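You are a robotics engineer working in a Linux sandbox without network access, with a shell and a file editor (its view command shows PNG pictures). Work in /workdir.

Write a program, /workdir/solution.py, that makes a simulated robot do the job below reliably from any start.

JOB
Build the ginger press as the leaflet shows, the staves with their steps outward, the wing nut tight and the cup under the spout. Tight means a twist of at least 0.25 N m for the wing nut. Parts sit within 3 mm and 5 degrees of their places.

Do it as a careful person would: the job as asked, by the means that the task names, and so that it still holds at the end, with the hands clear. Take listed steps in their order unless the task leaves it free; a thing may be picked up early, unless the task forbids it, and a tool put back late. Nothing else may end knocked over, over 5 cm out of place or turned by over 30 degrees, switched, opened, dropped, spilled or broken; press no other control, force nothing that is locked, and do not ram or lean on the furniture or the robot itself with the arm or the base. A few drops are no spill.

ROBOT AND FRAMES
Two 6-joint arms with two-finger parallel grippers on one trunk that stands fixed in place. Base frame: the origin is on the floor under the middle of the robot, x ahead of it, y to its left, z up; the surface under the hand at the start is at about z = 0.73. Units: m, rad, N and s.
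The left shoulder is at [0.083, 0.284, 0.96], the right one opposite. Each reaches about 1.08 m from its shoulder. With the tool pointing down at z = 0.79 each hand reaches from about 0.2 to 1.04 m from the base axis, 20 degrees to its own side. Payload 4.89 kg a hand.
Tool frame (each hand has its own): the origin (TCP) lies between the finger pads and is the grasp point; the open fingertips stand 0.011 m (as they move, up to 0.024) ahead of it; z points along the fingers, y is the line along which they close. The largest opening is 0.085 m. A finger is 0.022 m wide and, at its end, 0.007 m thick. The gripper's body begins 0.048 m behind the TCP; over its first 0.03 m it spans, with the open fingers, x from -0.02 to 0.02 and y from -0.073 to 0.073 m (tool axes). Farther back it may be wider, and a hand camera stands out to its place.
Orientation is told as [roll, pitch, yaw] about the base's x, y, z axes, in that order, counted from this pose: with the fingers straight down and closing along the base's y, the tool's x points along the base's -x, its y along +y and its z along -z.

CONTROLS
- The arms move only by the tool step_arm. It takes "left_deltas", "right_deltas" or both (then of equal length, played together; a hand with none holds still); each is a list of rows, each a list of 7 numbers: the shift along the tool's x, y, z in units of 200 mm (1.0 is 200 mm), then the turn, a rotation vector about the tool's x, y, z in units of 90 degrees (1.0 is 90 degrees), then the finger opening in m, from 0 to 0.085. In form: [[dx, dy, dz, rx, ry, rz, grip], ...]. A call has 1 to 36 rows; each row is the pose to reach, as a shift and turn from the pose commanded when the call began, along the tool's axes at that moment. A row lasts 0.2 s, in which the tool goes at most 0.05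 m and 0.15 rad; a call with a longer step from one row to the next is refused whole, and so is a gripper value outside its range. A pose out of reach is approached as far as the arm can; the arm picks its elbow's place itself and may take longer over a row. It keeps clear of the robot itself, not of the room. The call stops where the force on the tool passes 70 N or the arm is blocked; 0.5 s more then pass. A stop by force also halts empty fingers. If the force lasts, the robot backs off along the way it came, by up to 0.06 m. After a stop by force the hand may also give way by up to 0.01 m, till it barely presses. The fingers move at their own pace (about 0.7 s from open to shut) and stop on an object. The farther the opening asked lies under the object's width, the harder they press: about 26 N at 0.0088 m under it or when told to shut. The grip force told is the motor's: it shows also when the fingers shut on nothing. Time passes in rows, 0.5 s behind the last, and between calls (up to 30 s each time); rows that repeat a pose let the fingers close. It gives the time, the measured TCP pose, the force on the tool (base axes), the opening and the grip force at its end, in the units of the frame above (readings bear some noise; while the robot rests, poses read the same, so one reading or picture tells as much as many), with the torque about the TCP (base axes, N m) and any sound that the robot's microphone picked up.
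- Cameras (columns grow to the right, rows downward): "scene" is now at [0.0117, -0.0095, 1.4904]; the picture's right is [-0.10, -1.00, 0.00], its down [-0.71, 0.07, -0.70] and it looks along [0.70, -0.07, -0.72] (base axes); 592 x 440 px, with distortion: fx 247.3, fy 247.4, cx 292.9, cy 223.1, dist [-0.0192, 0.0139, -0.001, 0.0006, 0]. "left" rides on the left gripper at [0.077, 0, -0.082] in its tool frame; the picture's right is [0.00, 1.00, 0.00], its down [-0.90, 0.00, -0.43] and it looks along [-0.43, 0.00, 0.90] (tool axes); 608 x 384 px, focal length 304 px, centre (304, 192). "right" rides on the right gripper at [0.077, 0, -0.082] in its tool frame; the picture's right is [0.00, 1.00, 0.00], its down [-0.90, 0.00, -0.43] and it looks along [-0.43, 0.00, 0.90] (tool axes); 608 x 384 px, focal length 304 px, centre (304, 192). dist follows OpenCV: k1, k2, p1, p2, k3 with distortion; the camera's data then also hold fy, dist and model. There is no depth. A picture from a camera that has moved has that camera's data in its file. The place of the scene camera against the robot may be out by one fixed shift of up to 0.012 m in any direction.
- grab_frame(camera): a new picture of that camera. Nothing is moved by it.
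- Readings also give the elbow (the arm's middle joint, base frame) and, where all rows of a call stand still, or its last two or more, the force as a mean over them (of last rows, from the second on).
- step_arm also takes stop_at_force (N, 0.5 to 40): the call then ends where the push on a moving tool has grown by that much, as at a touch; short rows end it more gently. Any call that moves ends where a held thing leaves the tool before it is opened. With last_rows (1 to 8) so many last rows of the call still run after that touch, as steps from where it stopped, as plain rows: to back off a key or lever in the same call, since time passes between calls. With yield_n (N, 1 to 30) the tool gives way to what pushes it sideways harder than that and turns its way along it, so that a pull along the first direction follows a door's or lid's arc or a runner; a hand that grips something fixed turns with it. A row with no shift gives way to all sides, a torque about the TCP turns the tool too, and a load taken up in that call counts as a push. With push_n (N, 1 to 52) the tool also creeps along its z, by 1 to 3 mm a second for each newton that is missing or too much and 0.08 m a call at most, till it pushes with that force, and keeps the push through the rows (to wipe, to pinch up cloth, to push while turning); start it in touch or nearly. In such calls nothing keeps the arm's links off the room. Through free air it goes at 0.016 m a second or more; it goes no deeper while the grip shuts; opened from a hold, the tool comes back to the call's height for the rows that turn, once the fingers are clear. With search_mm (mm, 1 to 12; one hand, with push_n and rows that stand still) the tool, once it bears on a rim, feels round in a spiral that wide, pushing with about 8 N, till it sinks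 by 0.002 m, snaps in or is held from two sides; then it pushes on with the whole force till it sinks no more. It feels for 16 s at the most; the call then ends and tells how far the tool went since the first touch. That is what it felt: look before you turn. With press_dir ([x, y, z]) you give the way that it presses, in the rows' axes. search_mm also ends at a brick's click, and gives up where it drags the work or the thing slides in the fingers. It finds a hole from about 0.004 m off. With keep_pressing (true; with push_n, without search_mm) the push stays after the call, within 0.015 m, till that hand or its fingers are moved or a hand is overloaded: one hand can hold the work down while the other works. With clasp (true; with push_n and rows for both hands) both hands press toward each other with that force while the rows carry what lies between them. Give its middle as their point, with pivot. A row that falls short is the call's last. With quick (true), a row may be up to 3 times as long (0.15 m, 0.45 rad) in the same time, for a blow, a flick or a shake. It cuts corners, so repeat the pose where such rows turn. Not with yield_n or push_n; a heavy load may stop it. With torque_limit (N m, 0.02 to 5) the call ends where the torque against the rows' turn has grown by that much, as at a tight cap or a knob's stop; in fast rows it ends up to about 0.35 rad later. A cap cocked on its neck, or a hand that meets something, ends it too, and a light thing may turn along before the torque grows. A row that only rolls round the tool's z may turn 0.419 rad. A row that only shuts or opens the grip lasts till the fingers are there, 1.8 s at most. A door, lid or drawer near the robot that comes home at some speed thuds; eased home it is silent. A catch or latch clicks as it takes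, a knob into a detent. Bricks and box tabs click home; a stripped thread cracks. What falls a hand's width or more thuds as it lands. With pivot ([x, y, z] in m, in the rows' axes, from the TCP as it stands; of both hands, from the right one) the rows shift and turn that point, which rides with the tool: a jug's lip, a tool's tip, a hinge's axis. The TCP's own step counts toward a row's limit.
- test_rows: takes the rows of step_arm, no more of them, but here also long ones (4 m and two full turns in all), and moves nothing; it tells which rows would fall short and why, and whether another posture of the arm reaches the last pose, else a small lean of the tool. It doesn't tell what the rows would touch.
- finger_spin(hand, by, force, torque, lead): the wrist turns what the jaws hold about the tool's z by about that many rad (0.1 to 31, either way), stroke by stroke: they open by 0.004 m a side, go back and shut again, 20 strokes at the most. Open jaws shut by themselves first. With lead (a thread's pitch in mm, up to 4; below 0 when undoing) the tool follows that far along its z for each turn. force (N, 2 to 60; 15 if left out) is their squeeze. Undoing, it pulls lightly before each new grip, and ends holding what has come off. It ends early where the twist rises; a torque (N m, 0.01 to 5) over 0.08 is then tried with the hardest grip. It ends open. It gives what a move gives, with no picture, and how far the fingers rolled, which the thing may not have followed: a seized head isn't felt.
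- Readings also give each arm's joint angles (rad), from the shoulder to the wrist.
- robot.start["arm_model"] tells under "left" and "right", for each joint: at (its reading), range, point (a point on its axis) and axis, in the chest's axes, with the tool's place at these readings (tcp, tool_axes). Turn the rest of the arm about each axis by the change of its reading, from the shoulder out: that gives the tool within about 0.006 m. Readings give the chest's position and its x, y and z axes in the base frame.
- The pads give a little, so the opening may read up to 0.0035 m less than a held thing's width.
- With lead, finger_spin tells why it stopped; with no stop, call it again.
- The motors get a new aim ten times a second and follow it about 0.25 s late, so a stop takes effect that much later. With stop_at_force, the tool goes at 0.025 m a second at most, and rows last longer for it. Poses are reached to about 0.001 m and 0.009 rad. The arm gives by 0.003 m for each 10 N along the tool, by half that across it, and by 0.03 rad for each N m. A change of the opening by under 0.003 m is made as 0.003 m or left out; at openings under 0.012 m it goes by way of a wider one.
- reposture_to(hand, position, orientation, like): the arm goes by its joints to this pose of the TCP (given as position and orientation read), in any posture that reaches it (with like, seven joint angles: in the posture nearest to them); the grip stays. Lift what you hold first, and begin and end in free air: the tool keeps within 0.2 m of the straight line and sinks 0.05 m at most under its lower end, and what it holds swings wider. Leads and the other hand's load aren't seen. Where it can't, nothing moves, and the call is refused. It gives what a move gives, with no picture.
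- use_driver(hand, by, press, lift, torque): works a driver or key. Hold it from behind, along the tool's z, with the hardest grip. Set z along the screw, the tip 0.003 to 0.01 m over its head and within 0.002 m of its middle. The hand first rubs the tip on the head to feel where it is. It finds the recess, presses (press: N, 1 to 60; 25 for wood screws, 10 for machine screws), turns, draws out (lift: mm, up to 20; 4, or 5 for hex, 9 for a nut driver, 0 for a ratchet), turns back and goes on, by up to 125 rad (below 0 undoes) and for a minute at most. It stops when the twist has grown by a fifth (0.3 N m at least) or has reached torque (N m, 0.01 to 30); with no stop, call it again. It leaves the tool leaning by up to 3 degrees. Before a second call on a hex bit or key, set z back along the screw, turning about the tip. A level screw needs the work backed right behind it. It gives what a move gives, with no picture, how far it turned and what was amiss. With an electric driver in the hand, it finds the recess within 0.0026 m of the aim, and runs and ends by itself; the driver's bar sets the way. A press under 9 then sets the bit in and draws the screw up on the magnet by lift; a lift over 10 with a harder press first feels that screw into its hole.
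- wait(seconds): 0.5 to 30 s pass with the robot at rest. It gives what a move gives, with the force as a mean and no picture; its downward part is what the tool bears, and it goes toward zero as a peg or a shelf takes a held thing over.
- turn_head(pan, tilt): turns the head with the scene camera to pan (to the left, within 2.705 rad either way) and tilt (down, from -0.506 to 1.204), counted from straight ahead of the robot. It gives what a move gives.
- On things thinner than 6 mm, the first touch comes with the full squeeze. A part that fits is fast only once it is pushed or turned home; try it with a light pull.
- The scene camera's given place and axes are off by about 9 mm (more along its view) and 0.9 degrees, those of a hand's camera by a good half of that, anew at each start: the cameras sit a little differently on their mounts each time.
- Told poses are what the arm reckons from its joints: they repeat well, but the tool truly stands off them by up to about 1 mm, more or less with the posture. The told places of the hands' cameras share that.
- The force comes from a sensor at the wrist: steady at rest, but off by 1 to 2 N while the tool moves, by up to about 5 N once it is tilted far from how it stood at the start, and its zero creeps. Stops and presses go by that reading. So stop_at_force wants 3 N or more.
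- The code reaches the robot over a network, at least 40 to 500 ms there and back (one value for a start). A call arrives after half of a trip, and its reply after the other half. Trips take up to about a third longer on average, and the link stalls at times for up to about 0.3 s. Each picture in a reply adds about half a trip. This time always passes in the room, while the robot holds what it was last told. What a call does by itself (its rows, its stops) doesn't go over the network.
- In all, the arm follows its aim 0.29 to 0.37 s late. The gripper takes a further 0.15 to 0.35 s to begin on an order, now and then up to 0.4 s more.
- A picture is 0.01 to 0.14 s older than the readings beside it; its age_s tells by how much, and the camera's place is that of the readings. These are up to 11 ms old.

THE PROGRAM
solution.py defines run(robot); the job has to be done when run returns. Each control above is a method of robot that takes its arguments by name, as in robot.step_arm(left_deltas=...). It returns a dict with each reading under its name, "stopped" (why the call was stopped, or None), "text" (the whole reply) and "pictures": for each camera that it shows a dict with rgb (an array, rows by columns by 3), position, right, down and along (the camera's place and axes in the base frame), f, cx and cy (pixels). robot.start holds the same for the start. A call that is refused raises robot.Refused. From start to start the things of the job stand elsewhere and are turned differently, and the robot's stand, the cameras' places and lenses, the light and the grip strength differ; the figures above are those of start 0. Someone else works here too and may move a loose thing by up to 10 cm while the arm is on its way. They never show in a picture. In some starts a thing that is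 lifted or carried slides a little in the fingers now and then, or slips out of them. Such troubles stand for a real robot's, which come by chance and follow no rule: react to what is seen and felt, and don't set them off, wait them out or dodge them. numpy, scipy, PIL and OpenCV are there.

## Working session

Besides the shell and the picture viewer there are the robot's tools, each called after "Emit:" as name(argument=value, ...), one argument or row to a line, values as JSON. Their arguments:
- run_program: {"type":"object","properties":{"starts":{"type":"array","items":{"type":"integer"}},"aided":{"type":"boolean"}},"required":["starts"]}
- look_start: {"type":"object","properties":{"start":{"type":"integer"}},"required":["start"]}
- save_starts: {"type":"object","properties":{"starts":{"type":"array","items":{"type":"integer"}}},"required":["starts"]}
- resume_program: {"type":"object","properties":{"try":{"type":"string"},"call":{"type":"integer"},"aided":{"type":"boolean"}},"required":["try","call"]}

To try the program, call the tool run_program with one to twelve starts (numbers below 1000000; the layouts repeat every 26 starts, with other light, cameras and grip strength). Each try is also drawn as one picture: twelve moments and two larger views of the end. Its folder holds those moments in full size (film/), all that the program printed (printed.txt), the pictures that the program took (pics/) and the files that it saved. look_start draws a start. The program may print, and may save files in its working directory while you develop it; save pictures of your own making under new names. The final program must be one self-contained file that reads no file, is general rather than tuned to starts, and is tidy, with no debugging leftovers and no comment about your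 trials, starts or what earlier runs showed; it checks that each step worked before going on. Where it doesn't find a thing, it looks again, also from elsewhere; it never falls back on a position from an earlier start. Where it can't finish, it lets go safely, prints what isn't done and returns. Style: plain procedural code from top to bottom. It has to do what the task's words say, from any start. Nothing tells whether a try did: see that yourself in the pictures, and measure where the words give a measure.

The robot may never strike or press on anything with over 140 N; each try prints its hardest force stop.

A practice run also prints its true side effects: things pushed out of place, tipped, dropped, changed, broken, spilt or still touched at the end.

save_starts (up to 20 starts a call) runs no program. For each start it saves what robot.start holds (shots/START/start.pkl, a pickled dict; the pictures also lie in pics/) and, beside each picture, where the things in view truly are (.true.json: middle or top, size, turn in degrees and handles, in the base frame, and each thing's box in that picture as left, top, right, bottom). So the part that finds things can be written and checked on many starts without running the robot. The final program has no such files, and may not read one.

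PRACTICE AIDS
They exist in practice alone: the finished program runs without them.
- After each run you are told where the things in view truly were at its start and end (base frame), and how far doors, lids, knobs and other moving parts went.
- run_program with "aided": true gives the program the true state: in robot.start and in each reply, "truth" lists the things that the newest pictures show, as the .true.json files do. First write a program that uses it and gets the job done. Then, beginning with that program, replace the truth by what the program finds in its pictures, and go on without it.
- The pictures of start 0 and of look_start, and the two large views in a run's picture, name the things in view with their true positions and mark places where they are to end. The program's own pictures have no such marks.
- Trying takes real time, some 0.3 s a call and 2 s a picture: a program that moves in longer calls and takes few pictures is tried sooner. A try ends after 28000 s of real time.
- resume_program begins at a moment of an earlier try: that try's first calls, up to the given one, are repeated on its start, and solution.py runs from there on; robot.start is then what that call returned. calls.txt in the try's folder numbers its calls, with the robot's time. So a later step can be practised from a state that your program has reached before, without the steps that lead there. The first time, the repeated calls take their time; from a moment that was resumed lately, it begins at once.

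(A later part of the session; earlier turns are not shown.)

Emit:
run_program(
  starts=[30,35,38,39,40,41,42,43,44,45,52,59],
  aided=true,
)

```text
start 30: the program ran to its end; ended at 2047 s after 818 calls; force stops 0; side effects: none; picture: runs/026_start30/film.png
truly, at the start (base frame, m): stave middle [0.75, 0.343, 0.774], turned -10.0 degrees; stave middle [0.742, 0.301, 0.774], turned -10.0 degrees; stave middle [0.735, 0.26, 0.774], turned -10.0 degrees; stave middle [0.727, 0.219, 0.774], turned -10.0 degrees; stave middle [0.72, 0.177, 0.774], turned -10.0 degrees; stave middle [0.804, 0.333, 0.774], turned -10.0 degrees; stave middle [0.796, 0.292, 0.774], turned -10.0 degrees; stave middle [0.789, 0.25, 0.774], turned -10.0 degrees; stave middle [0.782, 0.209, 0.774], turned -10.0 degrees; stave middle [0.774, 0.168, 0.774], turned -10.0 degrees; wide hoop middle [0.917, 0.11, 0.737], turned -6.0 degrees; narrow hoop middle [1.063, 0.314, 0.737], turned 147.0 degrees; puck of grated ginger middle [0.986, -0.202, 0.74], turned 53.0 degrees; puck of grated ginger middle [0.803, -0.242, 0.74], turned 111.0 degrees; pressing plate middle [0.663, -0.057, 0.744], turned 28.0 degrees; pressing block middle [0.722, -0.331, 0.738], turned 168.0 degrees
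truly, at the end (base frame, m): stave middle [0.799, -0.033, 0.835], turned 144.0 degrees; stave middle [0.799, -0.077, 0.835], turned -144.0 degrees; stave middle [0.818, -0.091, 0.835], turned -108.0 degrees; stave middle [0.841, -0.091, 0.835], turned -72.0 degrees; stave middle [0.792, -0.055, 0.835], turned -180.0 degrees; stave middle [0.818, -0.019, 0.835], turned 108.0 degrees; wide hoop middle [0.83, -0.054, 0.817], turned 1.0 degrees; narrow hoop middle [0.829, -0.055, 0.862], turned -1.0 degrees; puck of grated ginger middle [0.829, -0.055, 0.82], turned 67.0 degrees; pressing plate middle [0.83, -0.055, 0.864], turned -24.0 degrees; pressing block middle [0.83, -0.055, 0.886], turned -91.0 degrees; thrust ring middle [0.83, -0.054, 0.9], turned 44.0 degrees; juice cup middle [0.83, -0.154, 0.76], turned -38.0 degrees; wing nut middle [0.83, -0.055, 0.921], turned -166.0 degrees; stave holder middle [0.762, 0.255, 0.74], turned -100.0 degrees
Trying again: the stave slipped out of the left hand
Trying again: the wide hoop slipped out of the left hand
Trying again: there was no room to take the narrow hoop
Trying again: the narrow hoop slipped out of the left hand
Trying again: the plate slipped out of the right hand
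Trying again: the wing nut slipped out of the right hand
The press is built.

start 35: the program ran to its end; ended at 1722 s after 822 calls; force stops 0; side effects: none; picture: runs/026_start35/film.png
truly, at the start (base frame, m): stave middle [0.636, 0.311, 0.774], turned 12.0 degrees; stave middle [0.645, 0.27, 0.774], turned 12.0 degrees; stave middle [0.653, 0.229, 0.774], turned 12.0 degrees; stave middle [0.662, 0.188, 0.774], turned 12.0 degrees; stave middle [0.67, 0.147, 0.774], turned 12.0 degrees; stave middle [0.69, 0.322, 0.774], turned 12.0 degrees; stave middle [0.699, 0.281, 0.774], turned 12.0 degrees; stave middle [0.707, 0.24, 0.774], turned 12.0 degrees; stave middle [0.716, 0.199, 0.774], turned 12.0 degrees; stave middle [0.724, 0.158, 0.774], turned 12.0 degrees; wide hoop middle [0.95, 0.162, 0.737], turned 133.0 degrees; narrow hoop middle [0.831, 0.363, 0.737], turned 16.0 degrees; puck of grated ginger middle [0.765, -0.262, 0.74], turned -148.0 degrees; puck of grated ginger middle [0.94, -0.455, 0.74], turned -130.0 degrees; pressing plate middle [0.979, 0.002, 0.744], turned 41.0 degrees; pressing block middle [0.683, -0.011, 0.738], turned -120.0 degrees
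truly, at the end (base frame, m): stave middle [0.792, -0.005, 0.835], turned 180.0 degrees; stave middle [0.799, 0.017, 0.835], turned 144.0 degrees; stave middle [0.818, -0.041, 0.835], turned -108.0 degrees; stave middle [0.842, -0.041, 0.835], turned -72.0 degrees; stave middle [0.818, 0.031, 0.835], turned 108.0 degrees; stave middle [0.799, -0.027, 0.835], turned -144.0 degrees; wide hoop middle [0.83, -0.007, 0.817], turned -180.0 degrees; narrow hoop middle [0.829, -0.006, 0.862], turned 180.0 degrees; puck of grated ginger middle [0.829, -0.003, 0.82], turned -135.0 degrees; puck of grated ginger middle [0.83, -0.005, 0.84], turned -97.0 degrees; pressing plate middle [0.83, -0.005, 0.864], turned 15.0 degrees; pressing block middle [0.83, -0.005, 0.886], turned -77.0 degrees; thrust ring middle [0.83, -0.006, 0.9], turned -113.0 degrees; juice cup middle [0.829, -0.105, 0.76], turned -76.0 degrees; wing nut middle [0.83, -0.005, 0.921], turned -178.0 degrees; stave holder middle [0.678, 0.234, 0.74], turned -80.0 degrees
Trying again: the wide hoop slipped out of the left hand
Trying again: the block slipped out of the right hand
Trying again: the wing nut slipped out of the right hand
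Trying again: the cup isn't where it was
Trying again: the cup slipped out of the right hand
The press is built.

start 38: the program ran to its end; ended at 2451 s after 993 calls; force stops 0; side effects: none; picture: runs/026_start38/film.png
truly, at the start (base frame, m): stave middle [0.641, 0.311, 0.774], turned 35.0 degrees; stave middle [0.666, 0.276, 0.774], turned 35.0 degrees; stave middle [0.69, 0.242, 0.774], turned 35.0 degrees; stave middle [0.714, 0.208, 0.774], turned 35.0 degrees; stave middle [0.739, 0.174, 0.774], turned 35.0 degrees; stave middle [0.686, 0.343, 0.774], turned 35.0 degrees; stave middle [0.71, 0.308, 0.774], turned 35.0 degrees; stave middle [0.735, 0.274, 0.774], turned 35.0 degrees; stave middle [0.759, 0.24, 0.774], turned 35.0 degrees; stave middle [0.783, 0.206, 0.774], turned 35.0 degrees; wide hoop middle [0.919, 0.153, 0.737], turned 40.0 degrees; narrow hoop middle [0.975, 0.358, 0.737], turned 102.0 degrees; puck of grated ginger middle [0.745, -0.3, 0.74], turned -146.0 degrees; puck of grated ginger middle [0.952, -0.224, 0.74], turned 116.0 degrees; pressing plate middle [0.842, -0.319, 0.744], turned 171.0 degrees; pressing block middle [0.654, -0.251, 0.738], turned -89.0 degrees
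truly, at the end (base frame, m): stave middle [0.799, 0.017, 0.835], turned 144.0 degrees; stave middle [0.799, -0.028, 0.835], turned -144.0 degrees; stave middle [0.842, -0.041, 0.835], turned -72.0 degrees; stave middle [0.818, 0.031, 0.835], turned 108.0 degrees; stave middle [0.819, -0.041, 0.835], turned -108.0 degrees; stave middle [0.792, -0.005, 0.835], turned -179.0 degrees; wide hoop middle [0.83, -0.005, 0.817], turned 0.0 degrees; narrow hoop middle [0.83, -0.005, 0.862], turned 0.0 degrees; puck of grated ginger middle [0.829, -0.003, 0.84], turned -134.0 degrees; puck of grated ginger middle [0.83, -0.005, 0.82], turned 127.0 degrees; pressing plate middle [0.83, -0.004, 0.864], turned -170.0 degrees; pressing block middle [0.831, -0.005, 0.886], turned -91.0 degrees; thrust ring middle [0.83, -0.005, 0.9], turned -148.0 degrees; juice cup middle [0.66, -0.329, 0.752], turned 96.0 degrees; wing nut middle [0.722, -0.106, 0.743], turned 120.0 degrees; stave holder middle [0.712, 0.258, 0.74], turned -55.0 degrees
Trying again: the puck slipped out of the right hand
Trying again: the stave slipped out of the left hand
Trying again: the stave slipped out of the left hand
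Trying again: there was no room to take the stave
Trying again: there was no room to take the stave
Trying again: there was no room to take the stave
Trying again: the wide hoop isn't where it was
Trying again: the wide hoop slipped out of the left hand
Trying again: the narrow hoop slipped out of the left hand
Trying again: the wing nut slipped out of the right hand
Trying again: the wing nut slipped out of the left hand
Trying again: the wing nut slipped out of the right hand
Trying again: the fingers didn't close on the wing nut as they should
Trying again: the fingers didn't close on the wing nut as they should
Trying again: the fingers didn't close on the wing nut as they should
Trying again: row 1 steps farther than a row can; nothing moved
Trying again: the fingers didn't close on the wing nut as they should
Trying again: the fingers didn't close on the wing nut as they should
Trying again: the fingers didn't close on the wing nut as they should
Trying again: the fingers didn't close on the wing nut as they should
Trying again: the fingers didn't close on the wing nut as they should
Trying again: row 1 steps farther than a row can; nothing moved
Trying again: row 1 steps farther than a row can; nothing moved
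Trying again: row 1 steps farther than a row can; nothing moved
Trying again: row 1 steps farther than a row can; nothing moved
Trying again: row 1 steps farther than a row can; nothing moved
Trying again: row 1 steps farther than a row can; nothing moved
Trying again: row 1 steps farther than a row can; nothing moved
Trying again: row 1 steps farther than a row can; nothing moved
Trying again: row 1 steps farther than a row can; nothing moved
Trying again: row 1 steps farther than a row can; nothing moved
Trying again: row 1 steps farther than a row can; nothing moved
Trying again: row 1 steps farther than a row can; nothing moved
Trying again: row 1 steps farther than a row can; nothing moved
Trying again: row 1 steps farther than a row can; nothing moved
Not finished: too many tries at one step
Not in place: wing nut, cup
The wing nut isn't tight.

start 39: the program ran to its end; ended at 2295 s after 1079 calls; force stops 0; side effects: none; picture: runs/026_start39/film.png
truly, at the start (base frame, m): stave middle [0.789, 0.254, 0.774], turned -28.0 degrees; stave middle [0.769, 0.217, 0.774], turned -28.0 degrees; stave middle [0.75, 0.18, 0.774], turned -28.0 degrees; stave middle [0.73, 0.143, 0.774], turned -28.0 degrees; stave middle [0.71, 0.106, 0.774], turned -28.0 degrees; stave middle [0.838, 0.228, 0.774], turned -28.0 degrees; stave middle [0.818, 0.191, 0.774], turned -28.0 degrees; stave middle [0.798, 0.154, 0.774], turned -28.0 degrees; stave middle [0.778, 0.117, 0.774], turned -28.0 degrees; stave middle [0.758, 0.08, 0.774], turned -28.0 degrees; wide hoop middle [0.97, 0.141, 0.737], turned 8.0 degrees; narrow hoop middle [1.026, 0.325, 0.737], turned -176.0 degrees; puck of grated ginger middle [0.713, -0.121, 0.74], turned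 -55.0 degrees; puck of grated ginger middle [0.833, -0.292, 0.74], turned -1.0 degrees; pressing plate middle [1.008, -0.21, 0.744], turned 142.0 degrees; pressing block middle [0.758, -0.36, 0.738], turned -70.0 degrees
truly, at the end (base frame, m): stave middle [0.849, -0.033, 0.835], turned 144.0 degrees; stave middle [0.849, -0.077, 0.835], turned -144.0 degrees; stave middle [0.868, -0.091, 0.835], turned -108.0 degrees; stave middle [0.892, -0.091, 0.835], turned -71.0 degrees; stave middle [0.842, -0.055, 0.835], turned 180.0 degrees; stave middle [0.868, -0.019, 0.835], turned 108.0 degrees; wide hoop middle [0.88, -0.055, 0.817], turned 0.0 degrees; narrow hoop middle [0.879, -0.056, 0.862], turned 0.0 degrees; puck of grated ginger middle [0.881, -0.054, 0.82], turned -53.0 degrees; puck of grated ginger middle [0.879, -0.055, 0.84], turned 19.0 degrees; pressing plate middle [0.88, -0.054, 0.864], turned 141.0 degrees; pressing block middle [0.879, -0.055, 0.886], turned -90.0 degrees; thrust ring middle [0.88, -0.055, 0.9], turned 170.0 degrees; juice cup middle [0.88, -0.155, 0.76], turned -14.0 degrees; wing nut middle [0.88, -0.055, 0.921], turned -166.0 degrees
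Trying again: the puck slipped out of the right hand
Trying again: the stave slipped out of the right hand
Trying again: there was no room to take the stave
Trying again: the stave slipped out of the right hand
Trying again: the narrow hoop slipped out of the left hand
Trying again: the block slipped out of the right hand
Trying again: the block sticks on its way down
Trying again: the fingers didn't close on the washer as they should
Trying again: the wing nut slipped out of the right hand
The press is built.

start 40: the program ran to its end; ended at 2564 s after 1203 calls; force stops 0; side effects: none; picture: runs/026_start40/film.png
truly, at the start (base frame, m): stave middle [0.74, 0.311, 0.774], turned -17.0 degrees; stave middle [0.728, 0.271, 0.774], turned -17.0 degrees; stave middle [0.715, 0.231, 0.774], turned -17.0 degrees; stave middle [0.703, 0.191, 0.774], turned -17.0 degrees; stave middle [0.69, 0.151, 0.774], turned -17.0 degrees; stave middle [0.793, 0.295, 0.774], turned -17.0 degrees; stave middle [0.78, 0.255, 0.774], turned -17.0 degrees; stave middle [0.768, 0.214, 0.774], turned -17.0 degrees; stave middle [0.755, 0.174, 0.774], turned -17.0 degrees; stave middle [0.743, 0.134, 0.774], turned -17.0 degrees; wide hoop middle [0.948, 0.139, 0.737], turned -92.0 degrees; narrow hoop middle [0.939, 0.279, 0.737], turned -87.0 degrees; puck of grated ginger middle [0.739, 0.053, 0.74], turned 105.0 degrees; puck of grated ginger middle [0.693, -0.273, 0.74], turned 92.0 degrees; pressing plate middle [0.995, -0.224, 0.744], turned 39.0 degrees; pressing block middle [0.723, -0.154, 0.738], turned 179.0 degrees
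truly, at the end (base frame, m): 
Trying again: the puck slipped out of the right hand
Trying again: the stave slipped out of the right hand
Trying again: the stave slipped out of the right hand
Trying again: the wide hoop slipped out of the right hand
Trying again: the narrow hoop slipped out of the right hand
Trying again: the plate slipped out of the right hand
Trying again: the block slipped out of the right hand
Trying again: the wing nut slipped out of the left hand
Trying again: the wing nut slipped out of the left hand
Trying again: the wing nut slipped out of the left hand
The press is built.

start 41: the program ran to its end; ended at 2055 s after 861 calls; force stops 0; side effects: none; picture: runs/026_start41/film.png
truly, at the start (base frame, m): stave middle [0.634, 0.188, 0.774], turned 3.0 degrees; stave middle [0.636, 0.146, 0.774], turned 3.0 degrees; stave middle [0.638, 0.104, 0.774], turned 3.0 degrees; stave middle [0.64, 0.062, 0.774], turned 3.0 degrees; stave middle [0.642, 0.02, 0.774], turned 3.0 degrees; stave middle [0.689, 0.191, 0.774], turned 3.0 degrees; stave middle [0.691, 0.149, 0.774], turned 3.0 degrees; stave middle [0.693, 0.107, 0.774], turned 3.0 degrees; stave middle [0.695, 0.065, 0.774], turned 3.0 degrees; stave middle [0.697, 0.023, 0.774], turned 3.0 degrees; wide hoop middle [0.925, 0.044, 0.737], turned -126.0 degrees; narrow hoop middle [0.967, 0.229, 0.737], turned -67.0 degrees; puck of grated ginger middle [0.953, -0.419, 0.74], turned -32.0 degrees; puck of grated ginger middle [0.714, -0.367, 0.74], turned -129.0 degrees; pressing plate middle [0.622, -0.216, 0.744], turned -112.0 degrees; pressing block middle [0.807, -0.561, 0.738], turned 96.0 degrees
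truly, at the end (base frame, m): stave middle [0.799, -0.127, 0.835], turned -144.0 degrees; stave middle [0.799, -0.083, 0.835], turned 144.0 degrees; stave middle [0.842, -0.141, 0.835], turned -72.0 degrees; stave middle [0.818, -0.069, 0.835], turned 108.0 degrees; stave middle [0.818, -0.141, 0.835], turned -108.0 degrees; stave middle [0.792, -0.105, 0.835], turned -180.0 degrees; wide hoop middle [0.831, -0.105, 0.817], turned 179.0 degrees; narrow hoop middle [0.83, -0.105, 0.862], turned 180.0 degrees; puck of grated ginger middle [0.83, -0.107, 0.84], turned -2.0 degrees; puck of grated ginger middle [0.83, -0.106, 0.82], turned -115.0 degrees; pressing plate middle [0.83, -0.105, 0.864], turned -99.0 degrees; pressing block middle [0.83, -0.106, 0.886], turned -90.0 degrees; thrust ring middle [0.83, -0.105, 0.9], turned 123.0 degrees; juice cup middle [0.831, -0.204, 0.76], turned -35.0 degrees; wing nut middle [0.83, -0.105, 0.921], turned -34.0 degrees
Trying again: the stave slipped out of the right hand
Trying again: the stave slipped out of the right hand
Trying again: there was no room to take the stave
Trying again: there was no room to take the stave
Trying again: there was no room to take the stave
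Trying again: the narrow hoop slipped out of the left hand
Trying again: the block slipped out of the right hand
The press is built.

start 42: the program ran to its end; ended at 2158 s after 1052 calls; force stops 0; side effects: none; picture: runs/026_start42/film.png
truly, at the start (base frame, m): stave middle [0.776, 0.346, 0.774], turned 3.0 degrees; stave middle [0.778, 0.304, 0.774], turned 3.0 degrees; stave middle [0.78, 0.262, 0.774], turned 3.0 degrees; stave middle [0.782, 0.22, 0.774], turned 3.0 degrees; stave middle [0.784, 0.178, 0.774], turned 3.0 degrees; stave middle [0.831, 0.349, 0.774], turned 3.0 degrees; stave middle [0.833, 0.307, 0.774], turned 3.0 degrees; stave middle [0.835, 0.265, 0.774], turned 3.0 degrees; stave middle [0.837, 0.223, 0.774], turned 3.0 degrees; stave middle [0.839, 0.181, 0.774], turned 3.0 degrees; wide hoop middle [0.973, 0.284, 0.737], turned -104.0 degrees; narrow hoop middle [0.856, 0.472, 0.737], turned -108.0 degrees; puck of grated ginger middle [0.704, -0.241, 0.74], turned 16.0 degrees; puck of grated ginger middle [0.726, 0.057, 0.74], turned -177.0 degrees; pressing plate middle [0.984, -0.309, 0.744], turned -175.0 degrees; pressing block middle [0.725, -0.359, 0.738], turned -6.0 degrees
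truly, at the end (base frame, m): stave middle [0.849, 0.067, 0.835], turned 143.0 degrees; stave middle [0.868, 0.008, 0.835], turned -108.0 degrees; stave middle [0.892, 0.009, 0.835], turned -72.0 degrees; stave middle [0.849, 0.023, 0.835], turned -144.0 degrees; stave middle [0.868, 0.081, 0.835], turned 110.0 degrees; stave middle [0.842, 0.045, 0.835], turned 180.0 degrees; wide hoop middle [0.881, 0.045, 0.817], turned 178.0 degrees; narrow hoop middle [0.879, 0.046, 0.862], turned 0.0 degrees; puck of grated ginger middle [0.88, 0.045, 0.84], turned 45.0 degrees; puck of grated ginger middle [0.88, 0.047, 0.82], turned -177.0 degrees; pressing plate middle [0.88, 0.045, 0.864], turned -150.0 degrees; pressing block middle [0.88, 0.046, 0.886], turned -90.0 degrees; thrust ring middle [0.88, 0.046, 0.9], turned 73.0 degrees; juice cup middle [0.879, -0.055, 0.76], turned -134.0 degrees; wing nut middle [0.88, 0.045, 0.921], turned 156.0 degrees; stave holder middle [0.808, 0.263, 0.74], turned -87.0 degrees
Trying again: the puck slipped out of the left hand
Trying again: the stave slipped out of the right hand
Trying again: the stave slipped out of the left hand
Trying again: the stave doesn't keep still in the hand
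Trying again: the narrow hoop slipped out of the left hand
Trying again: the block slipped out of the right hand
Trying again: the wing nut slipped out of the left hand
The press is built.

start 43: the program ran to its end; ended at 1573 s after 767 calls; force stops 0; side effects: none; picture: runs/026_start43/film.png
truly, at the start (base frame, m): stave middle [0.643, 0.34, 0.774], turned 9.0 degrees; stave middle [0.649, 0.298, 0.774], turned 9.0 degrees; stave middle [0.656, 0.257, 0.774], turned 9.0 degrees; stave middle [0.662, 0.215, 0.774], turned 9.0 degrees; stave middle [0.668, 0.174, 0.774], turned 9.0 degrees; stave middle [0.697, 0.348, 0.774], turned 9.0 degrees; stave middle [0.704, 0.306, 0.774], turned 9.0 degrees; stave middle [0.71, 0.265, 0.774], turned 9.0 degrees; stave middle [0.716, 0.223, 0.774], turned 9.0 degrees; stave middle [0.723, 0.182, 0.774], turned 9.0 degrees; wide hoop middle [0.908, 0.152, 0.737], turned -175.0 degrees; narrow hoop middle [0.897, 0.37, 0.737], turned -10.0 degrees; puck of grated ginger middle [0.894, -0.274, 0.74], turned -78.0 degrees; puck of grated ginger middle [0.902, -0.372, 0.74], turned -127.0 degrees; pressing plate middle [0.957, -0.123, 0.744], turned -37.0 degrees; pressing block middle [0.683, -0.157, 0.738], turned 16.0 degrees
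truly, at the end (base frame, m): stave middle [0.799, -0.028, 0.835], turned -144.0 degrees; stave middle [0.8, 0.017, 0.835], turned 144.0 degrees; stave middle [0.818, -0.041, 0.835], turned -108.0 degrees; stave middle [0.792, -0.005, 0.835], turned 180.0 degrees; stave middle [0.842, -0.041, 0.835], turned -71.0 degrees; stave middle [0.818, 0.031, 0.835], turned 108.0 degrees; wide hoop middle [0.83, -0.004, 0.817], turned 180.0 degrees; narrow hoop middle [0.83, -0.005, 0.862], turned 0.0 degrees; puck of grated ginger middle [0.831, -0.006, 0.82], turned -71.0 degrees; pressing plate middle [0.83, -0.004, 0.864], turned -35.0 degrees; pressing block middle [0.829, -0.005, 0.886], turned 90.0 degrees; thrust ring middle [0.829, -0.005, 0.9], turned 96.0 degrees; juice cup middle [0.712, -0.418, 0.752], turned 74.0 degrees; wing nut middle [0.7, -0.242, 0.743], turned 114.0 degrees; stave holder middle [0.683, 0.261, 0.74], turned -81.0 degrees
Trying again: the stave slipped out of the right hand
Trying again: the stave slipped out of the left hand
Trying again: there was no room to take the stave
Trying again: the wide hoop slipped out of the left hand
Trying again: the narrow hoop slipped out of the left hand
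Trying again: the narrow hoop slipped out of the left hand
Trying again: the wing nut slipped out of the right hand
Trying again: row 1 steps farther than a row can; nothing moved
Trying again: row 1 steps farther than a row can; nothing moved
Trying again: row 1 steps farther than a row can; nothing moved
Trying again: row 1 steps farther than a row can; nothing moved
Trying again: row 1 steps farther than a row can; nothing moved
Trying again: row 1 steps farther than a row can; nothing moved
Trying again: row 1 steps farther than a row can; nothing moved
Trying again: row 1 steps farther than a row can; nothing moved
Trying again: row 1 steps farther than a row can; nothing moved
Trying again: row 1 steps farther than a row can; nothing moved
Trying again: row 1 steps farther than a row can; nothing moved
Trying again: row 1 steps farther than a row can; nothing moved
Trying again: row 1 steps farther than a row can; nothing moved
Trying again: row 1 steps farther than a row can; nothing moved
Trying again: row 1 steps farther than a row can; nothing moved
Trying again: row 1 steps farther than a row can; nothing moved
Trying again: row 1 steps farther than a row can; nothing moved
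Trying again: row 1 steps farther than a row can; nothing moved
Trying again: row 1 steps farther than a row can; nothing moved
Trying again: row 1 steps farther than a row can; nothing moved
Trying again: row 1 steps farther than a row can; nothing moved
Trying again: row 1 steps farther than a row can; nothing moved
Trying again: row 1 steps farther than a row can; nothing moved
Trying again: row 1 steps farther than a row can; nothing moved
Trying again: row 1 steps farther than a row can; nothing moved
Not finished: too many tries at one step
Not in place: wing nut, cup
The wing nut isn't tight.

start 44: the program ran to its end; ended at 2041 s after 902 calls; force stops 0; side effects: none; picture: runs/026_start44/film.png
truly, at the start (base frame, m): stave middle [0.697, 0.468, 0.774], turned -22.0 degrees; stave middle [0.681, 0.429, 0.774], turned -22.0 degrees; stave middle [0.666, 0.39, 0.774], turned -22.0 degrees; stave middle [0.65, 0.352, 0.774], turned -22.0 degrees; stave middle [0.634, 0.313, 0.774], turned -22.0 degrees; stave middle [0.748, 0.448, 0.774], turned -22.0 degrees; stave middle [0.732, 0.409, 0.774], turned -22.0 degrees; stave middle [0.717, 0.37, 0.774], turned -22.0 degrees; stave middle [0.701, 0.331, 0.774], turned -22.0 degrees; stave middle [0.685, 0.292, 0.774], turned -22.0 degrees; wide hoop middle [0.905, 0.248, 0.737], turned 147.0 degrees; narrow hoop middle [1.01, 0.437, 0.737], turned 144.0 degrees; puck of grated ginger middle [0.708, -0.317, 0.74], turned -121.0 degrees; puck of grated ginger middle [0.59, 0.18, 0.74], turned 85.0 degrees; pressing plate middle [0.901, -0.27, 0.744], turned 109.0 degrees; pressing block middle [0.631, -0.228, 0.738], turned 162.0 degrees
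truly, at the end (base frame, m): stave middle [0.799, 0.118, 0.835], turned 144.0 degrees; stave middle [0.792, 0.095, 0.835], turned -179.0 degrees; stave middle [0.818, 0.059, 0.835], turned -108.0 degrees; stave middle [0.799, 0.073, 0.835], turned -144.0 degrees; stave middle [0.818, 0.131, 0.835], turned 108.0 degrees; stave middle [0.842, 0.059, 0.835], turned -72.0 degrees; wide hoop middle [0.829, 0.095, 0.817], turned 180.0 degrees; narrow hoop middle [0.827, 0.095, 0.862], turned 1.0 degrees; puck of grated ginger middle [0.829, 0.096, 0.84], turned -79.0 degrees; puck of grated ginger middle [0.83, 0.094, 0.82], turned 82.0 degrees; pressing plate middle [0.829, 0.095, 0.864], turned 165.0 degrees; pressing block middle [0.83, 0.095, 0.886], turned 90.0 degrees; thrust ring middle [0.83, 0.095, 0.9], turned -104.0 degrees; juice cup middle [0.829, -0.004, 0.76], turned -179.0 degrees; wing nut middle [0.83, 0.095, 0.921], turned 166.0 degrees; stave holder middle [0.691, 0.38, 0.74], turned -112.0 degrees
Trying again: the puck isn't where it was
Trying again: the puck slipped out of the right hand
Trying again: the stave slipped out of the left hand
Trying again: the wide hoop has slid too far in the hand
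Trying again: the narrow hoop slipped out of the left hand
Trying again: the plate sticks on its way down
Trying again: the plate slipped out of the right hand
Trying again: the block slipped out of the left hand
Trying again: the wing nut slipped out of the right hand
The press is built.

start 45: the program ran to its end; ended at 1638 s after 773 calls; force stops 0; side effects: none; picture: runs/026_start45/film.png
truly, at the start (base frame, m): stave middle [0.704, 0.27, 0.774], turned -23.0 degrees; stave middle [0.688, 0.232, 0.774], turned -23.0 degrees; stave middle [0.672, 0.193, 0.774], turned -23.0 degrees; stave middle [0.655, 0.154, 0.774], turned -23.0 degrees; stave middle [0.639, 0.115, 0.774], turned -23.0 degrees; stave middle [0.755, 0.249, 0.774], turned -23.0 degrees; stave middle [0.739, 0.21, 0.774], turned -23.0 degrees; stave middle [0.722, 0.172, 0.774], turned -23.0 degrees; stave middle [0.706, 0.133, 0.774], turned -23.0 degrees; stave middle [0.69, 0.094, 0.774], turned -23.0 degrees; wide hoop middle [0.913, 0.193, 0.737], turned -168.0 degrees; narrow hoop middle [0.9, 0.378, 0.737], turned 166.0 degrees; puck of grated ginger middle [0.715, -0.525, 0.74], turned 79.0 degrees; puck of grated ginger middle [0.765, -0.32, 0.74], turned -91.0 degrees; pressing plate middle [0.969, -0.279, 0.744], turned 114.0 degrees; pressing block middle [0.723, -0.214, 0.738], turned 86.0 degrees
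truly, at the end (base frame, m): stave middle [0.799, 0.017, 0.835], turned 144.0 degrees; stave middle [0.792, -0.005, 0.835], turned 178.0 degrees; stave middle [0.818, -0.041, 0.835], turned -108.0 degrees; stave middle [0.799, -0.027, 0.835], turned -144.0 degrees; stave middle [0.818, 0.031, 0.835], turned 108.0 degrees; stave middle [0.842, -0.041, 0.835], turned -72.0 degrees; wide hoop middle [0.83, -0.005, 0.817], turned -180.0 degrees; narrow hoop middle [0.83, -0.005, 0.862], turned 179.0 degrees; puck of grated ginger middle [0.83, -0.005, 0.84], turned 121.0 degrees; puck of grated ginger middle [0.83, -0.004, 0.82], turned -79.0 degrees; pressing plate middle [0.831, -0.005, 0.864], turned 135.0 degrees; pressing block middle [0.83, -0.006, 0.886], turned 93.0 degrees; thrust ring middle [0.83, -0.005, 0.9], turned -177.0 degrees; juice cup middle [0.83, -0.104, 0.76], turned -115.0 degrees; wing nut middle [0.83, -0.005, 0.921], turned 157.0 degrees; stave holder middle [0.697, 0.182, 0.74], turned -113.0 degrees
Trying again: the wide hoop has slid too far in the hand
Trying again: the wide hoop slipped out of the left hand
Trying again: the block slipped out of the right hand
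Trying again: the wing nut slipped out of the right hand
Trying again: the cup slipped out of the right hand
The press is built.

start 52: the program ran to its end; ended at 4359 s after 1252 calls; force stops 0; side effects: none; picture: runs/026_start52/film.png
truly, at the start (base frame, m): stave middle [0.644, 0.311, 0.774], turned -6.0 degrees; stave middle [0.64, 0.27, 0.774], turned -6.0 degrees; stave middle [0.635, 0.228, 0.774], turned -6.0 degrees; stave middle [0.63, 0.186, 0.774], turned -6.0 degrees; stave middle [0.625, 0.144, 0.774], turned -6.0 degrees; stave middle [0.699, 0.305, 0.774], turned -6.0 degrees; stave middle [0.694, 0.263, 0.774], turned -6.0 degrees; stave middle [0.69, 0.222, 0.774], turned -6.0 degrees; stave middle [0.685, 0.18, 0.774], turned -6.0 degrees; stave middle [0.68, 0.138, 0.774], turned -6.0 degrees; wide hoop middle [0.825, 0.285, 0.737], turned 8.0 degrees; narrow hoop middle [0.978, 0.487, 0.737], turned 113.0 degrees; puck of grated ginger middle [0.636, -0.03, 0.74], turned 22.0 degrees; puck of grated ginger middle [0.907, -0.352, 0.74], turned 172.0 degrees; pressing plate middle [0.874, -0.195, 0.744], turned 38.0 degrees; pressing block middle [0.986, -0.136, 0.738], turned 57.0 degrees
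truly, at the end (base frame, m): 
Trying again: the puck slipped out of the right hand
Trying again: the stave slipped out of the left hand
Trying again: the wide hoop slipped out of the left hand
Trying again: the narrow hoop slipped out of the left hand
Trying again: the plate slipped out of the right hand
Trying again: the plate sticks on its way down
Trying again: the plate sticks on its way down
Trying again: the block slipped out of the right hand
Trying again: the washer doesn't sit in its place
Trying again: there was no room to take the washer
Trying again: there was no room to take the washer
Trying again: there was no room to take the washer
Trying again: the fingers met something over the washer
Trying again: the washer has shifted
Trying again: the fingers didn't close on the washer as they should
Trying again: the fingers met something over the washer
Trying again: there was no room to take the washer
Trying again: there was no room to take the washer
Trying again: the washer isn't where it was
Trying again: there was no room to take the washer
Trying again: there was no room to take the washer
Trying again: what was seen from afar is another thing
Trying again: the washer isn't where it was
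Trying again: what was seen from afar is another thing
Trying again: the washer isn't where it was
Trying again: the fingers didn't close on the washer as they should
Trying again: the washer isn't where it was
Trying again: the fingers didn't close on the washer as they should
Trying again: the fingers met something over the washer
Trying again: what was seen from afar is another thing
Trying again: the fingers didn't close on the washer as they should
Trying again: the washer isn't where it was
Trying again: the washer has shifted
Not finished: too many tries at one step
Not in place: washer, wing nut, cup
The wing nut isn't tight.

start 59: the program ran to its end; ended at 2505 s after 1038 calls; force stops 0; side effects: none; picture: runs/026_start59/film.png
truly, at the start (base frame, m): stave middle [0.673, 0.438, 0.774], turned 0.0 degrees; stave middle [0.674, 0.396, 0.774], turned 0.0 degrees; stave middle [0.674, 0.354, 0.774], turned 0.0 degrees; stave middle [0.674, 0.312, 0.774], turned 0.0 degrees; stave middle [0.675, 0.27, 0.774], turned 0.0 degrees; stave middle [0.728, 0.438, 0.774], turned 0.0 degrees; stave middle [0.729, 0.396, 0.774], turned 0.0 degrees; stave middle [0.729, 0.354, 0.774], turned 0.0 degrees; stave middle [0.729, 0.312, 0.774], turned 0.0 degrees; stave middle [0.73, 0.27, 0.774], turned 0.0 degrees; wide hoop middle [0.881, 0.289, 0.737], turned -36.0 degrees; narrow hoop middle [0.93, 0.465, 0.737], turned 165.0 degrees; puck of grated ginger middle [0.771, -0.158, 0.74], turned 15.0 degrees; puck of grated ginger middle [0.866, -0.223, 0.74], turned 162.0 degrees; pressing plate middle [0.872, -0.116, 0.744], turned -40.0 degrees; pressing block middle [0.652, -0.229, 0.738], turned -82.0 degrees
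truly, at the end (base frame, m): stave middle [0.792, 0.095, 0.835], turned -180.0 degrees; stave middle [0.799, 0.118, 0.835], turned 144.0 degrees; stave middle [0.819, 0.059, 0.835], turned -107.0 degrees; stave middle [0.842, 0.059, 0.835], turned -72.0 degrees; stave middle [0.799, 0.073, 0.835], turned -144.0 degrees; stave middle [0.819, 0.132, 0.835], turned 108.0 degrees; wide hoop middle [0.83, 0.097, 0.817], turned 4.0 degrees; narrow hoop middle [0.829, 0.095, 0.862], turned 0.0 degrees; puck of grated ginger middle [0.829, 0.096, 0.82], turned 30.0 degrees; puck of grated ginger middle [0.83, 0.094, 0.84], turned -178.0 degrees; pressing plate middle [0.83, 0.096, 0.864], turned -28.0 degrees; pressing block middle [0.83, 0.095, 0.886], turned -91.0 degrees; thrust ring middle [0.83, 0.095, 0.9], turned -76.0 degrees; juice cup middle [0.829, -0.004, 0.76], turned 57.0 degrees; wing nut middle [0.83, 0.095, 0.921], turned 13.0 degrees; stave holder middle [0.702, 0.354, 0.74], turned -90.0 degrees
Trying again: the stave slipped out of the left hand
Trying again: the stave slipped out of the left hand
Trying again: the wide hoop slipped out of the left hand
Trying again: the narrow hoop slipped out of the left hand
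Trying again: the plate sticks on its way down
Trying again: the block isn't where it was
Trying again: the washer slipped out of the right hand
Trying again: there was no room to take the wing nut
Trying again: there was no room to take the wing nut
Trying again: there was no room to take the wing nut
Trying again: there was no room to take the wing nut
Trying again: there was no room to take the wing nut
Trying again: the wing nut slipped out of the right hand
Trying again: the cup slipped out of the right hand
The press is built.
```

```bash
cd /workdir; python3 dev/audit.py 026 | cut -c1-120; grep -v "anchor\|  v[0-9]" runs/026_start43/out.txt | grep -B14 -A4 -m1 "row 1 steps" | cut -c1-200; echo; grep -v "anchor\|  v[0-9]" runs/026_start38/out.txt | grep -B22 -A3 -m1 "row 1 steps" | cut -c1-200; sed -n '/^def between/,/^def /p' src/p2a_arm.py src/p1_geom.py
```

```text
026_start30 ['stave dr1.1 dz0.8 yaw-4 tilt0']
026_start35 ['block dr0.7 dz0.0 yaw13 tilt0']
026_start38 ['puck dr2.6 dz0.1 yaw0 tilt0']
026_start39 ['puck dr2.4 dz0.1 yaw0 tilt0']
026_start40 ['stave dr0.4 dz0.0 yaw-4 tilt0', 'wide hoop dr2.0 dz74.0 yaw0 tilt180', 'narrow hoop dr338.4 dz125.0 yaw-87
026_start41 ok
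026_start42 ['stave dr0.4 dz0.1 yaw3 tilt0']
026_start43 ok
026_start44 ['stave dr1.3 dz0.4 yaw-4 tilt1', 'narrow hoop dr3.7 dz0.4 yaw1 tilt0']
026_start45 ['block dr0.8 dz0.0 yaw3 tilt0']
026_start52 ['puck dr157.4 dz80.2 yaw0 tilt180', 'plate dr0.9 dz20.2 yaw0 tilt0', 'block dr2.3 dz20.2 yaw1 tilt180']
026_start59 ['stave dr0.3 dz0.1 yaw-4 tilt0', 'wide hoop dr3.3 dz0.1 yaw4 tilt0', 'puck dr2.6 dz0.1 yaw0 tilt0']
wing nut t=1355 call 547 ('table', [0.677, 0.0, 0.73]) r c=4.62 w=57.4 at [0, 4, 15] lean 45/45 up0 sp 104/267 roll -7/77 op 75.4 drop 0.0 rel 75.4
  seen wing nut 0.63 [-0.3, 0.2, 0.1] [0.0, -0.0, 0.3]
  grip 57.4 58.0 40.7 [-0.2, 0.1, 2.5] [-1.0, -0.1, 0.6]
INJECT wing nut [0.6682, -0.2266, 0.8061]
SETBACK the wing nut slipped out of the right hand
    identify wing nut 2 0.72
  search_round wing nut loose 0.72 ([0.6992, -0.2423, 0.7429], [-0.24, 0.97, 0.0], -66)
wing nut t=1387 call 563 ('table', [0.677, -0.06, 0.73]) l c=8.39 w=57.4 at [0, 8, 13] lean 61/30 up0 sp 16/221 roll -119/-69 op 75.4 drop 0.0 rel 75.4
   # 566 step_arm  left hand out of reach, approached as far as the arm can: row 2 (row 2: the arm would meet the robot's body; short by 0.011 m and 0.087 rad)
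  seen wing nut 0.81 [0.1, 0.2, 0.1] [-0.0, 0.0, -0.1]
   # 568 step_arm  left hand out of reach, approached as far as the arm can: row 1 (row 1: the arm would meet the robot's body; short by 0.009 m and 0.052 rad)
   # 569 step_arm  left hand out of reach, approached as far as the arm can: row 1 (row 1: the arm would meet the robot's body; short by 0.011 m and 0.035 rad)
   # 570 step_arm  left hand out of reach, approached as far as the arm can: row 1 (row 1: the arm would meet the robot's body; short by 0.012 m and 0.017 rad)
   # 571 step_arm  left hand out of reach, approached as far as the arm can: row 2 (row 2: the arm would meet the robot's body; short by 0.007 m and 0.0 rad)
SETBACK row 1 steps farther than a row can; nothing moved
   # 572 step_arm  left hand out of reach, approached as far as the arm can: row 1 (row 1: the arm would meet the robot's body; short by 0.006 m and 0.052 rad)
wing nut t=1410 call 572 ('table', [0.677, 0.02, 0.73]) l c=8.20 w=57.4 at [0, 8, 13] lean 61/30 up0 sp 16/258 roll -119/-76 op 75.4 drop 0.0 rel 75.4
   # 573 step_arm  left hand out of reach, approached as far as the arm can: row 1 (row 1: the arm would meet the robot's body; short by 0.01 m and 0.087 rad)
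  seen wing nut 0.8 [-0.1, -0.1, 0.0] [-0.0, 0.0, 0.2]

   # 718 step_arm  left hand out of reach, approached as far as the arm can: row 1 (row 1: the arm would meet the robot's body; short by 0.008 m and 0.035 rad)
    identify wing nut 2 0.83
  search_round wing nut loose 0.83 ([0.7218, -0.1059, 0.7426], [-0.19, 0.98, -0.0], -61)
wing nut t=1910 call 731 ('table', [0.718, -0.22, 0.73]) l c=7.27 w=57.4 at [0, 8, 13] lean 61/30 up0 sp 100/95 roll -122/-58 op 75.4 drop 0.0 rel 75.4
   # 734 step_arm  left hand out of reach, approached as far as the arm can: row 2 (row 2: the arm would meet the robot's body; short by 0.005 m and 0.017 rad)
  seen wing nut 0.77 [-0.0, 0.3, 0.0] [-0.0, -0.0, -0.0]
   # 736 step_arm  left hand out of reach, approached as far as the arm can: row 1 (row 1: the arm would meet the robot's body; short by 0.011 m and 0.017 rad)
   # 737 step_arm  left hand out of reach, approached as far as the arm can: row 1 (row 1: the arm would meet the robot's body; short by 0.01 m and 0.017 rad)
   # 738 step_arm  left hand out of reach, approached as far as the arm can: row 1 (row 1: the arm would meet the robot's body; short by 0.011 m and 0.017 rad)
   # 739 step_arm  left hand out of reach, approached as far as the arm can: row 2 (row 2: the arm would meet the robot's body; short by 0.007 m and 0.0 rad)
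  grip 57.4 45.6 0.1 [2.1, -2.2, -1.8] [-5.1, 19.5, 55.9]
SETBACK the fingers didn't close on the wing nut as they should
   # 744 step_arm  left hand out of reach, approached as far as the arm can: row 2 (row 2: the arm would meet the robot's body; short by 0.008 m and 0.035 rad)
    identify wing nut 2 0.84
  search_round wing nut loose 0.84 ([0.7216, -0.1059, 0.7428], [-0.19, 0.98, -0.01], -61)
wing nut t=1974 call 754 ('table', [0.678, 0.06, 0.73]) l c=6.61 w=57.4 at [0, -8, 13] lean 61/30 up0 sp 100/273 roll -122/-80 op 75.4 drop 0.0 rel 75.4
   # 757 step_arm  left hand out of reach, approached as far as the arm can: row 3 (row 3: the arm would meet the robot's body; short by 0.008 m and 0.035 rad)
  seen wing nut 0.8 [0.1, 0.2, 0.1] [-0.0, 0.0, -0.1]
   # 759 step_arm  left hand out of reach, approached as far as the arm can: row 1 (row 1: the arm would meet the robot's body; short by 0.009 m and 0.017 rad)
   # 760 step_arm  left hand out of reach, approached as far as the arm can: row 1 (row 1: the arm would meet the robot's body; short by 0.011 m and 0.017 rad)
   # 761 step_arm  left hand out of reach, approached as far as the arm can: row 1 (row 1: the arm would meet the robot's body; short by 0.012 m and 0.017 rad)
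   # 762 step_arm  left hand out of reach, approached as far as the arm can: row 2 (row 2: the arm would meet the robot's body; short by 0.006 m and 0.0 rad)
SETBACK row 1 steps farther than a row can; nothing moved
   # 763 step_arm  left hand out of reach, approached as far as the arm can: row 1 (row 1: the arm would meet the robot's body; short by 0.008 m and 0.035 rad)
wing nut t=2001 call 763 ('table', [0.718, -0.22, 0.73]) l c=8.28 w=57.4 at [0, -8, 13] lean 61/30 up0 sp 100/95 roll -122/-58 op 75.4 drop 0.0 rel 75.4
   # 764 step_arm  left hand out of reach, approached as far as the arm can: row 1 (row 1: the arm would meet the robot's body; short by 0.023 m and 0.087 rad)
def between(hand, start, goal, stride, swing):
    """Poses from start to goal on a straight line, with the wrist rolling the way that its joint allows."""
    rolls = [posture(hand, pose)["roll"] for pose in (start, goal)]
    step = difference(goal, start)
    if abs(rolls[1] - rolls[0]) < 1.0:
        count = int(max(norm(step[:3]) / stride, norm(step[3:]) / swing)) + 1
        return [nudged(start, step * k / count) for k in range(1, count + 1)]
    count = int(max(norm(step[:3]) / stride, (abs(rolls[1] - rolls[0]) + 2 * norm(step[:3])
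                                              + 2 * norm(goal[:3, 2] - start[:3, 2])) / swing)) + 1
    poses = []
    for share in np.arange(1, count + 1) / count:
        pose = shifted(start, step[:3] * share)
        pose[:3, 2] = unit(start[:3, 2] * (1 - share) + goal[:3, 2] * share)
        arm, roll = posture(hand, pose), rolls[0] + (rolls[1] - rolls[0]) * share
        pose[:3, 0] = -np.cos(roll) * arm["link"] - np.sin(roll) * arm["side"]
        pose[:3, 1] = np.cross(pose[:3, 2], pose[:3, 0])
        poses.append(pose)
    return poses
"""Builds the ginger press: pucks, staves, hoops, plate, block, washer, wing nut, cup.

Parts are found by fitting their solid models to the hand cameras' pictures. Poses are 4x4 matrices in the base frame.
"""
from functools import lru_cache
from itertools import product

import cv2
import numpy as np
from scipy import ndimage
from scipy.spatial.transform import Rotation

UP = np.array([0.0, 0.0, 1.0])
DEG = np.pi / 180


# ---------------------------------------------------------------- poses

def frame(position=(0, 0, 0), turn=(0, 0, 0)):
```

```bash
cd /workdir && ls -l --time-style=+%H:%M runs/026_start*/out.txt runs/026_start*/film.png | awk '{print $6,$7}' | sed 's/runs.026_//' | paste - - - - ; cat src/p2a_arm.py | sed -n 1,100p; grep -c "meet the robot\|out of reach" runs/02[0-6]_start*/out.txt | grep -v ":0"
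```

```text
00:00 start30/film.png	08:51 start30/out.txt	00:00 start35/film.png	08:44 start35/out.txt
00:00 start38/film.png	08:53 start38/out.txt	00:00 start39/film.png	08:57 start39/out.txt
00:00 start40/film.png	09:03 start40/out.txt	00:00 start41/film.png	08:49 start41/out.txt
00:00 start42/film.png	08:57 start42/out.txt	00:00 start43/film.png	08:42 start43/out.txt
00:00 start44/film.png	08:54 start44/out.txt	00:00 start45/film.png	08:44 start45/out.txt
00:00 start52/film.png	09:38 start52/out.txt	00:00 start59/film.png	09:06 start59/out.txt


# ---------------------------------------------------------------- the robot

HANDS = {"left": 1, "right": -1}
OTHER = {"left": "right", "right": "left"}
POINTING_DOWN = np.diag([-1.0, 1.0, -1.0])
FULL_OPENING = 0.085
UPPER_ARM, FOREARM, WRIST_LINK, WRIST_OFFSET, HAND_LENGTH = 0.425, 0.392, 0.1, 0.134, 0.242
ROLL_LIMIT = 2.95
CAMERA_AT = np.array([0.077, 0.0, -0.082])
CAMERA_TILT = 25.55 * DEG
CAMERA_ALONG = np.array([-np.sin(CAMERA_TILT), 0.0, np.cos(CAMERA_TILT)])


def shoulder(hand):
    return np.array([0.06, 0.42 * HANDS[hand], 0.96])


def bearing(hand, point):
    return np.arctan2(point[1] - shoulder(hand)[1], point[0] - shoulder(hand)[0])


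def posture(hand, poses):
    """The arm at one or many tool poses: its spare reach, the wrist's roll and the places and axes of its links."""
    axis = poses[..., :3, 2]
    wrist = poses[..., :3, 3] - HAND_LENGTH * axis - shoulder(hand)
    offset = np.minimum(1, WRIST_OFFSET / np.hypot(wrist[..., 0], wrist[..., 1]))
    heading = np.arctan2(wrist[..., 1], wrist[..., 0]) + HANDS[hand] * np.arcsin(offset)
    ahead = np.stack([np.cos(heading), np.sin(heading), 0 * heading], -1)
    link = unit(dot(axis, ahead)[..., None] * UP - axis[..., 2:] * ahead)
    side = np.cross(link, axis)
    knuckle = wrist - WRIST_LINK * link
    forearm_end = dot(knuckle, ahead)[..., None] * ahead + knuckle[..., 2:] * UP
    return dict(spare=UPPER_ARM + FOREARM - np.linalg.norm(forearm_end, axis=-1), ahead=ahead, link=link, side=side,
                wrist=wrist, knuckle=knuckle, forearm_end=forearm_end,
                roll=np.arctan2(-dot(poses[..., :3, 0], side), -dot(poses[..., :3, 0], link)))


def reachable(hand, poses, spare=0.004):
    arm = posture(hand, poses)
    return (arm["spare"] > spare) & (arm["spare"] < 0.55) & (np.abs(arm["roll"]) < ROLL_LIMIT)


def arm_balls(hand, pose):
    """Centres and radii of balls that cover the wrist and the forearm."""
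    arm = posture(hand, pose)
    end = arm["forearm_end"]
    along = min(UPPER_ARM, (UPPER_ARM ** 2 - FOREARM ** 2 + norm(end) ** 2) / (2 * norm(end)))
    rise = unit(end) @ arm["ahead"] * UP - unit(end)[2] * arm["ahead"]
    elbow = along * unit(end) + np.sqrt(UPPER_ARM ** 2 - along ** 2) * rise
    links = [(arm["wrist"] + 0.09 * pose[:3, 2], arm["wrist"] - 0.025 * pose[:3, 2], 5, 0.046),
             (arm["wrist"], arm["knuckle"] - 0.025 * arm["link"], 5, 0.046),
             (arm["knuckle"], end + 0.025 * unit(end - arm["knuckle"]), 6, 0.048), (end, elbow, 12, 0.052)]
    centres = np.vstack([np.linspace(first, last, count) for first, last, count, _ in links]) + shoulder(hand)
    return centres, np.concatenate([np.full(count, radius) for _, _, count, radius in links])


def fingertip(width):
    """How far the fingertips stand ahead of the TCP at this opening."""
    return np.sqrt(0.0571 ** 2 - (width / 2 - 0.0055) ** 2) - 0.0325


@lru_cache(maxsize=None)
def gripper(millimetres):
    """The gripper with its camera at this opening, as a body in the tool's frame."""
    inner, tip = millimetres / 2000, fingertip(millimetres / 1000)
    finger = [(0.011, rectangle(inner, inner + 0.007, tip - 0.037, tip)),
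              (0.011, [(inner + 0.002, tip - 0.006), (inner + 0.0115, tip - 0.006), (inner + 0.028, tip - 0.042),
                       (inner + 0.002, tip - 0.042)]),
              (0.0135, [(inner + 0.004, tip - 0.035), (inner + 0.024, tip - 0.035), (inner + 0.033, tip - 0.043),
                        (inner + 0.033, tip - 0.053), (inner + 0.004, tip - 0.053)]),
              (0.0135, [(inner + 0.02, tip - 0.046), (inner + 0.033, tip - 0.046),
                        (0.064 + 0.2 * inner, -0.058 - 0.5 * inner), (0.064 + 0.2 * inner, -0.092), (0.03, -0.092)]),
              (0.0195, [(inner + 0.001, tip - 0.037), (inner + 0.014, tip - 0.037), (inner + 0.014, tip - 0.05),
                        (0.02, -0.088), (0.006, -0.088)])]
    across = np.eye(4)[:, [1, 2, 0, 3]]
    fingers = [prism(np.multiply(outline, (side, 1)), -half, half, pose=across, step=0.003)
               for half, outline in finger for side in (1, -1)]
    return body(*fingers, box(-0.02, 0.02, -0.022, 0.022, -0.1, -0.048, step=0.01),
                prism(circle(0.04, sides=12), -0.16, -0.08, step=0.01),
                box(0.062, 0.1, -0.023, 0.023, -0.12, -0.084, step=0.01),
                box(-0.057, 0.07, -0.02, 0.02, -0.135, -0.084, step=0.01))


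def hand_at(pose, opening):
    return thing(gripper(round(opening * 1000)), pose)


def leaning(position, yaw, lean=0.0):
    """A tool pose turned by yaw, its fingers pointing lean away from straight down and from the camera's side."""
    pose = flat(*position, yaw) @ frame(turn=(0, -lean, 0))
    pose[:3, :3] = pose[:3, :3] @ POINTING_DOWN
    return pose


def looking(target, heading, slant, roll, distance):
    """The tool pose whose camera looks at target along heading, slant away from straight down."""
    pose = leaning(target, heading, slant - CAMERA_TILT) @ frame(turn=roll * CAMERA_ALONG)
    return pose @ frame(-CAMERA_AT - distance * CAMERA_ALONG)
runs/026_start30/out.txt:1
runs/026_start38/out.txt:138
runs/026_start43/out.txt:150
```

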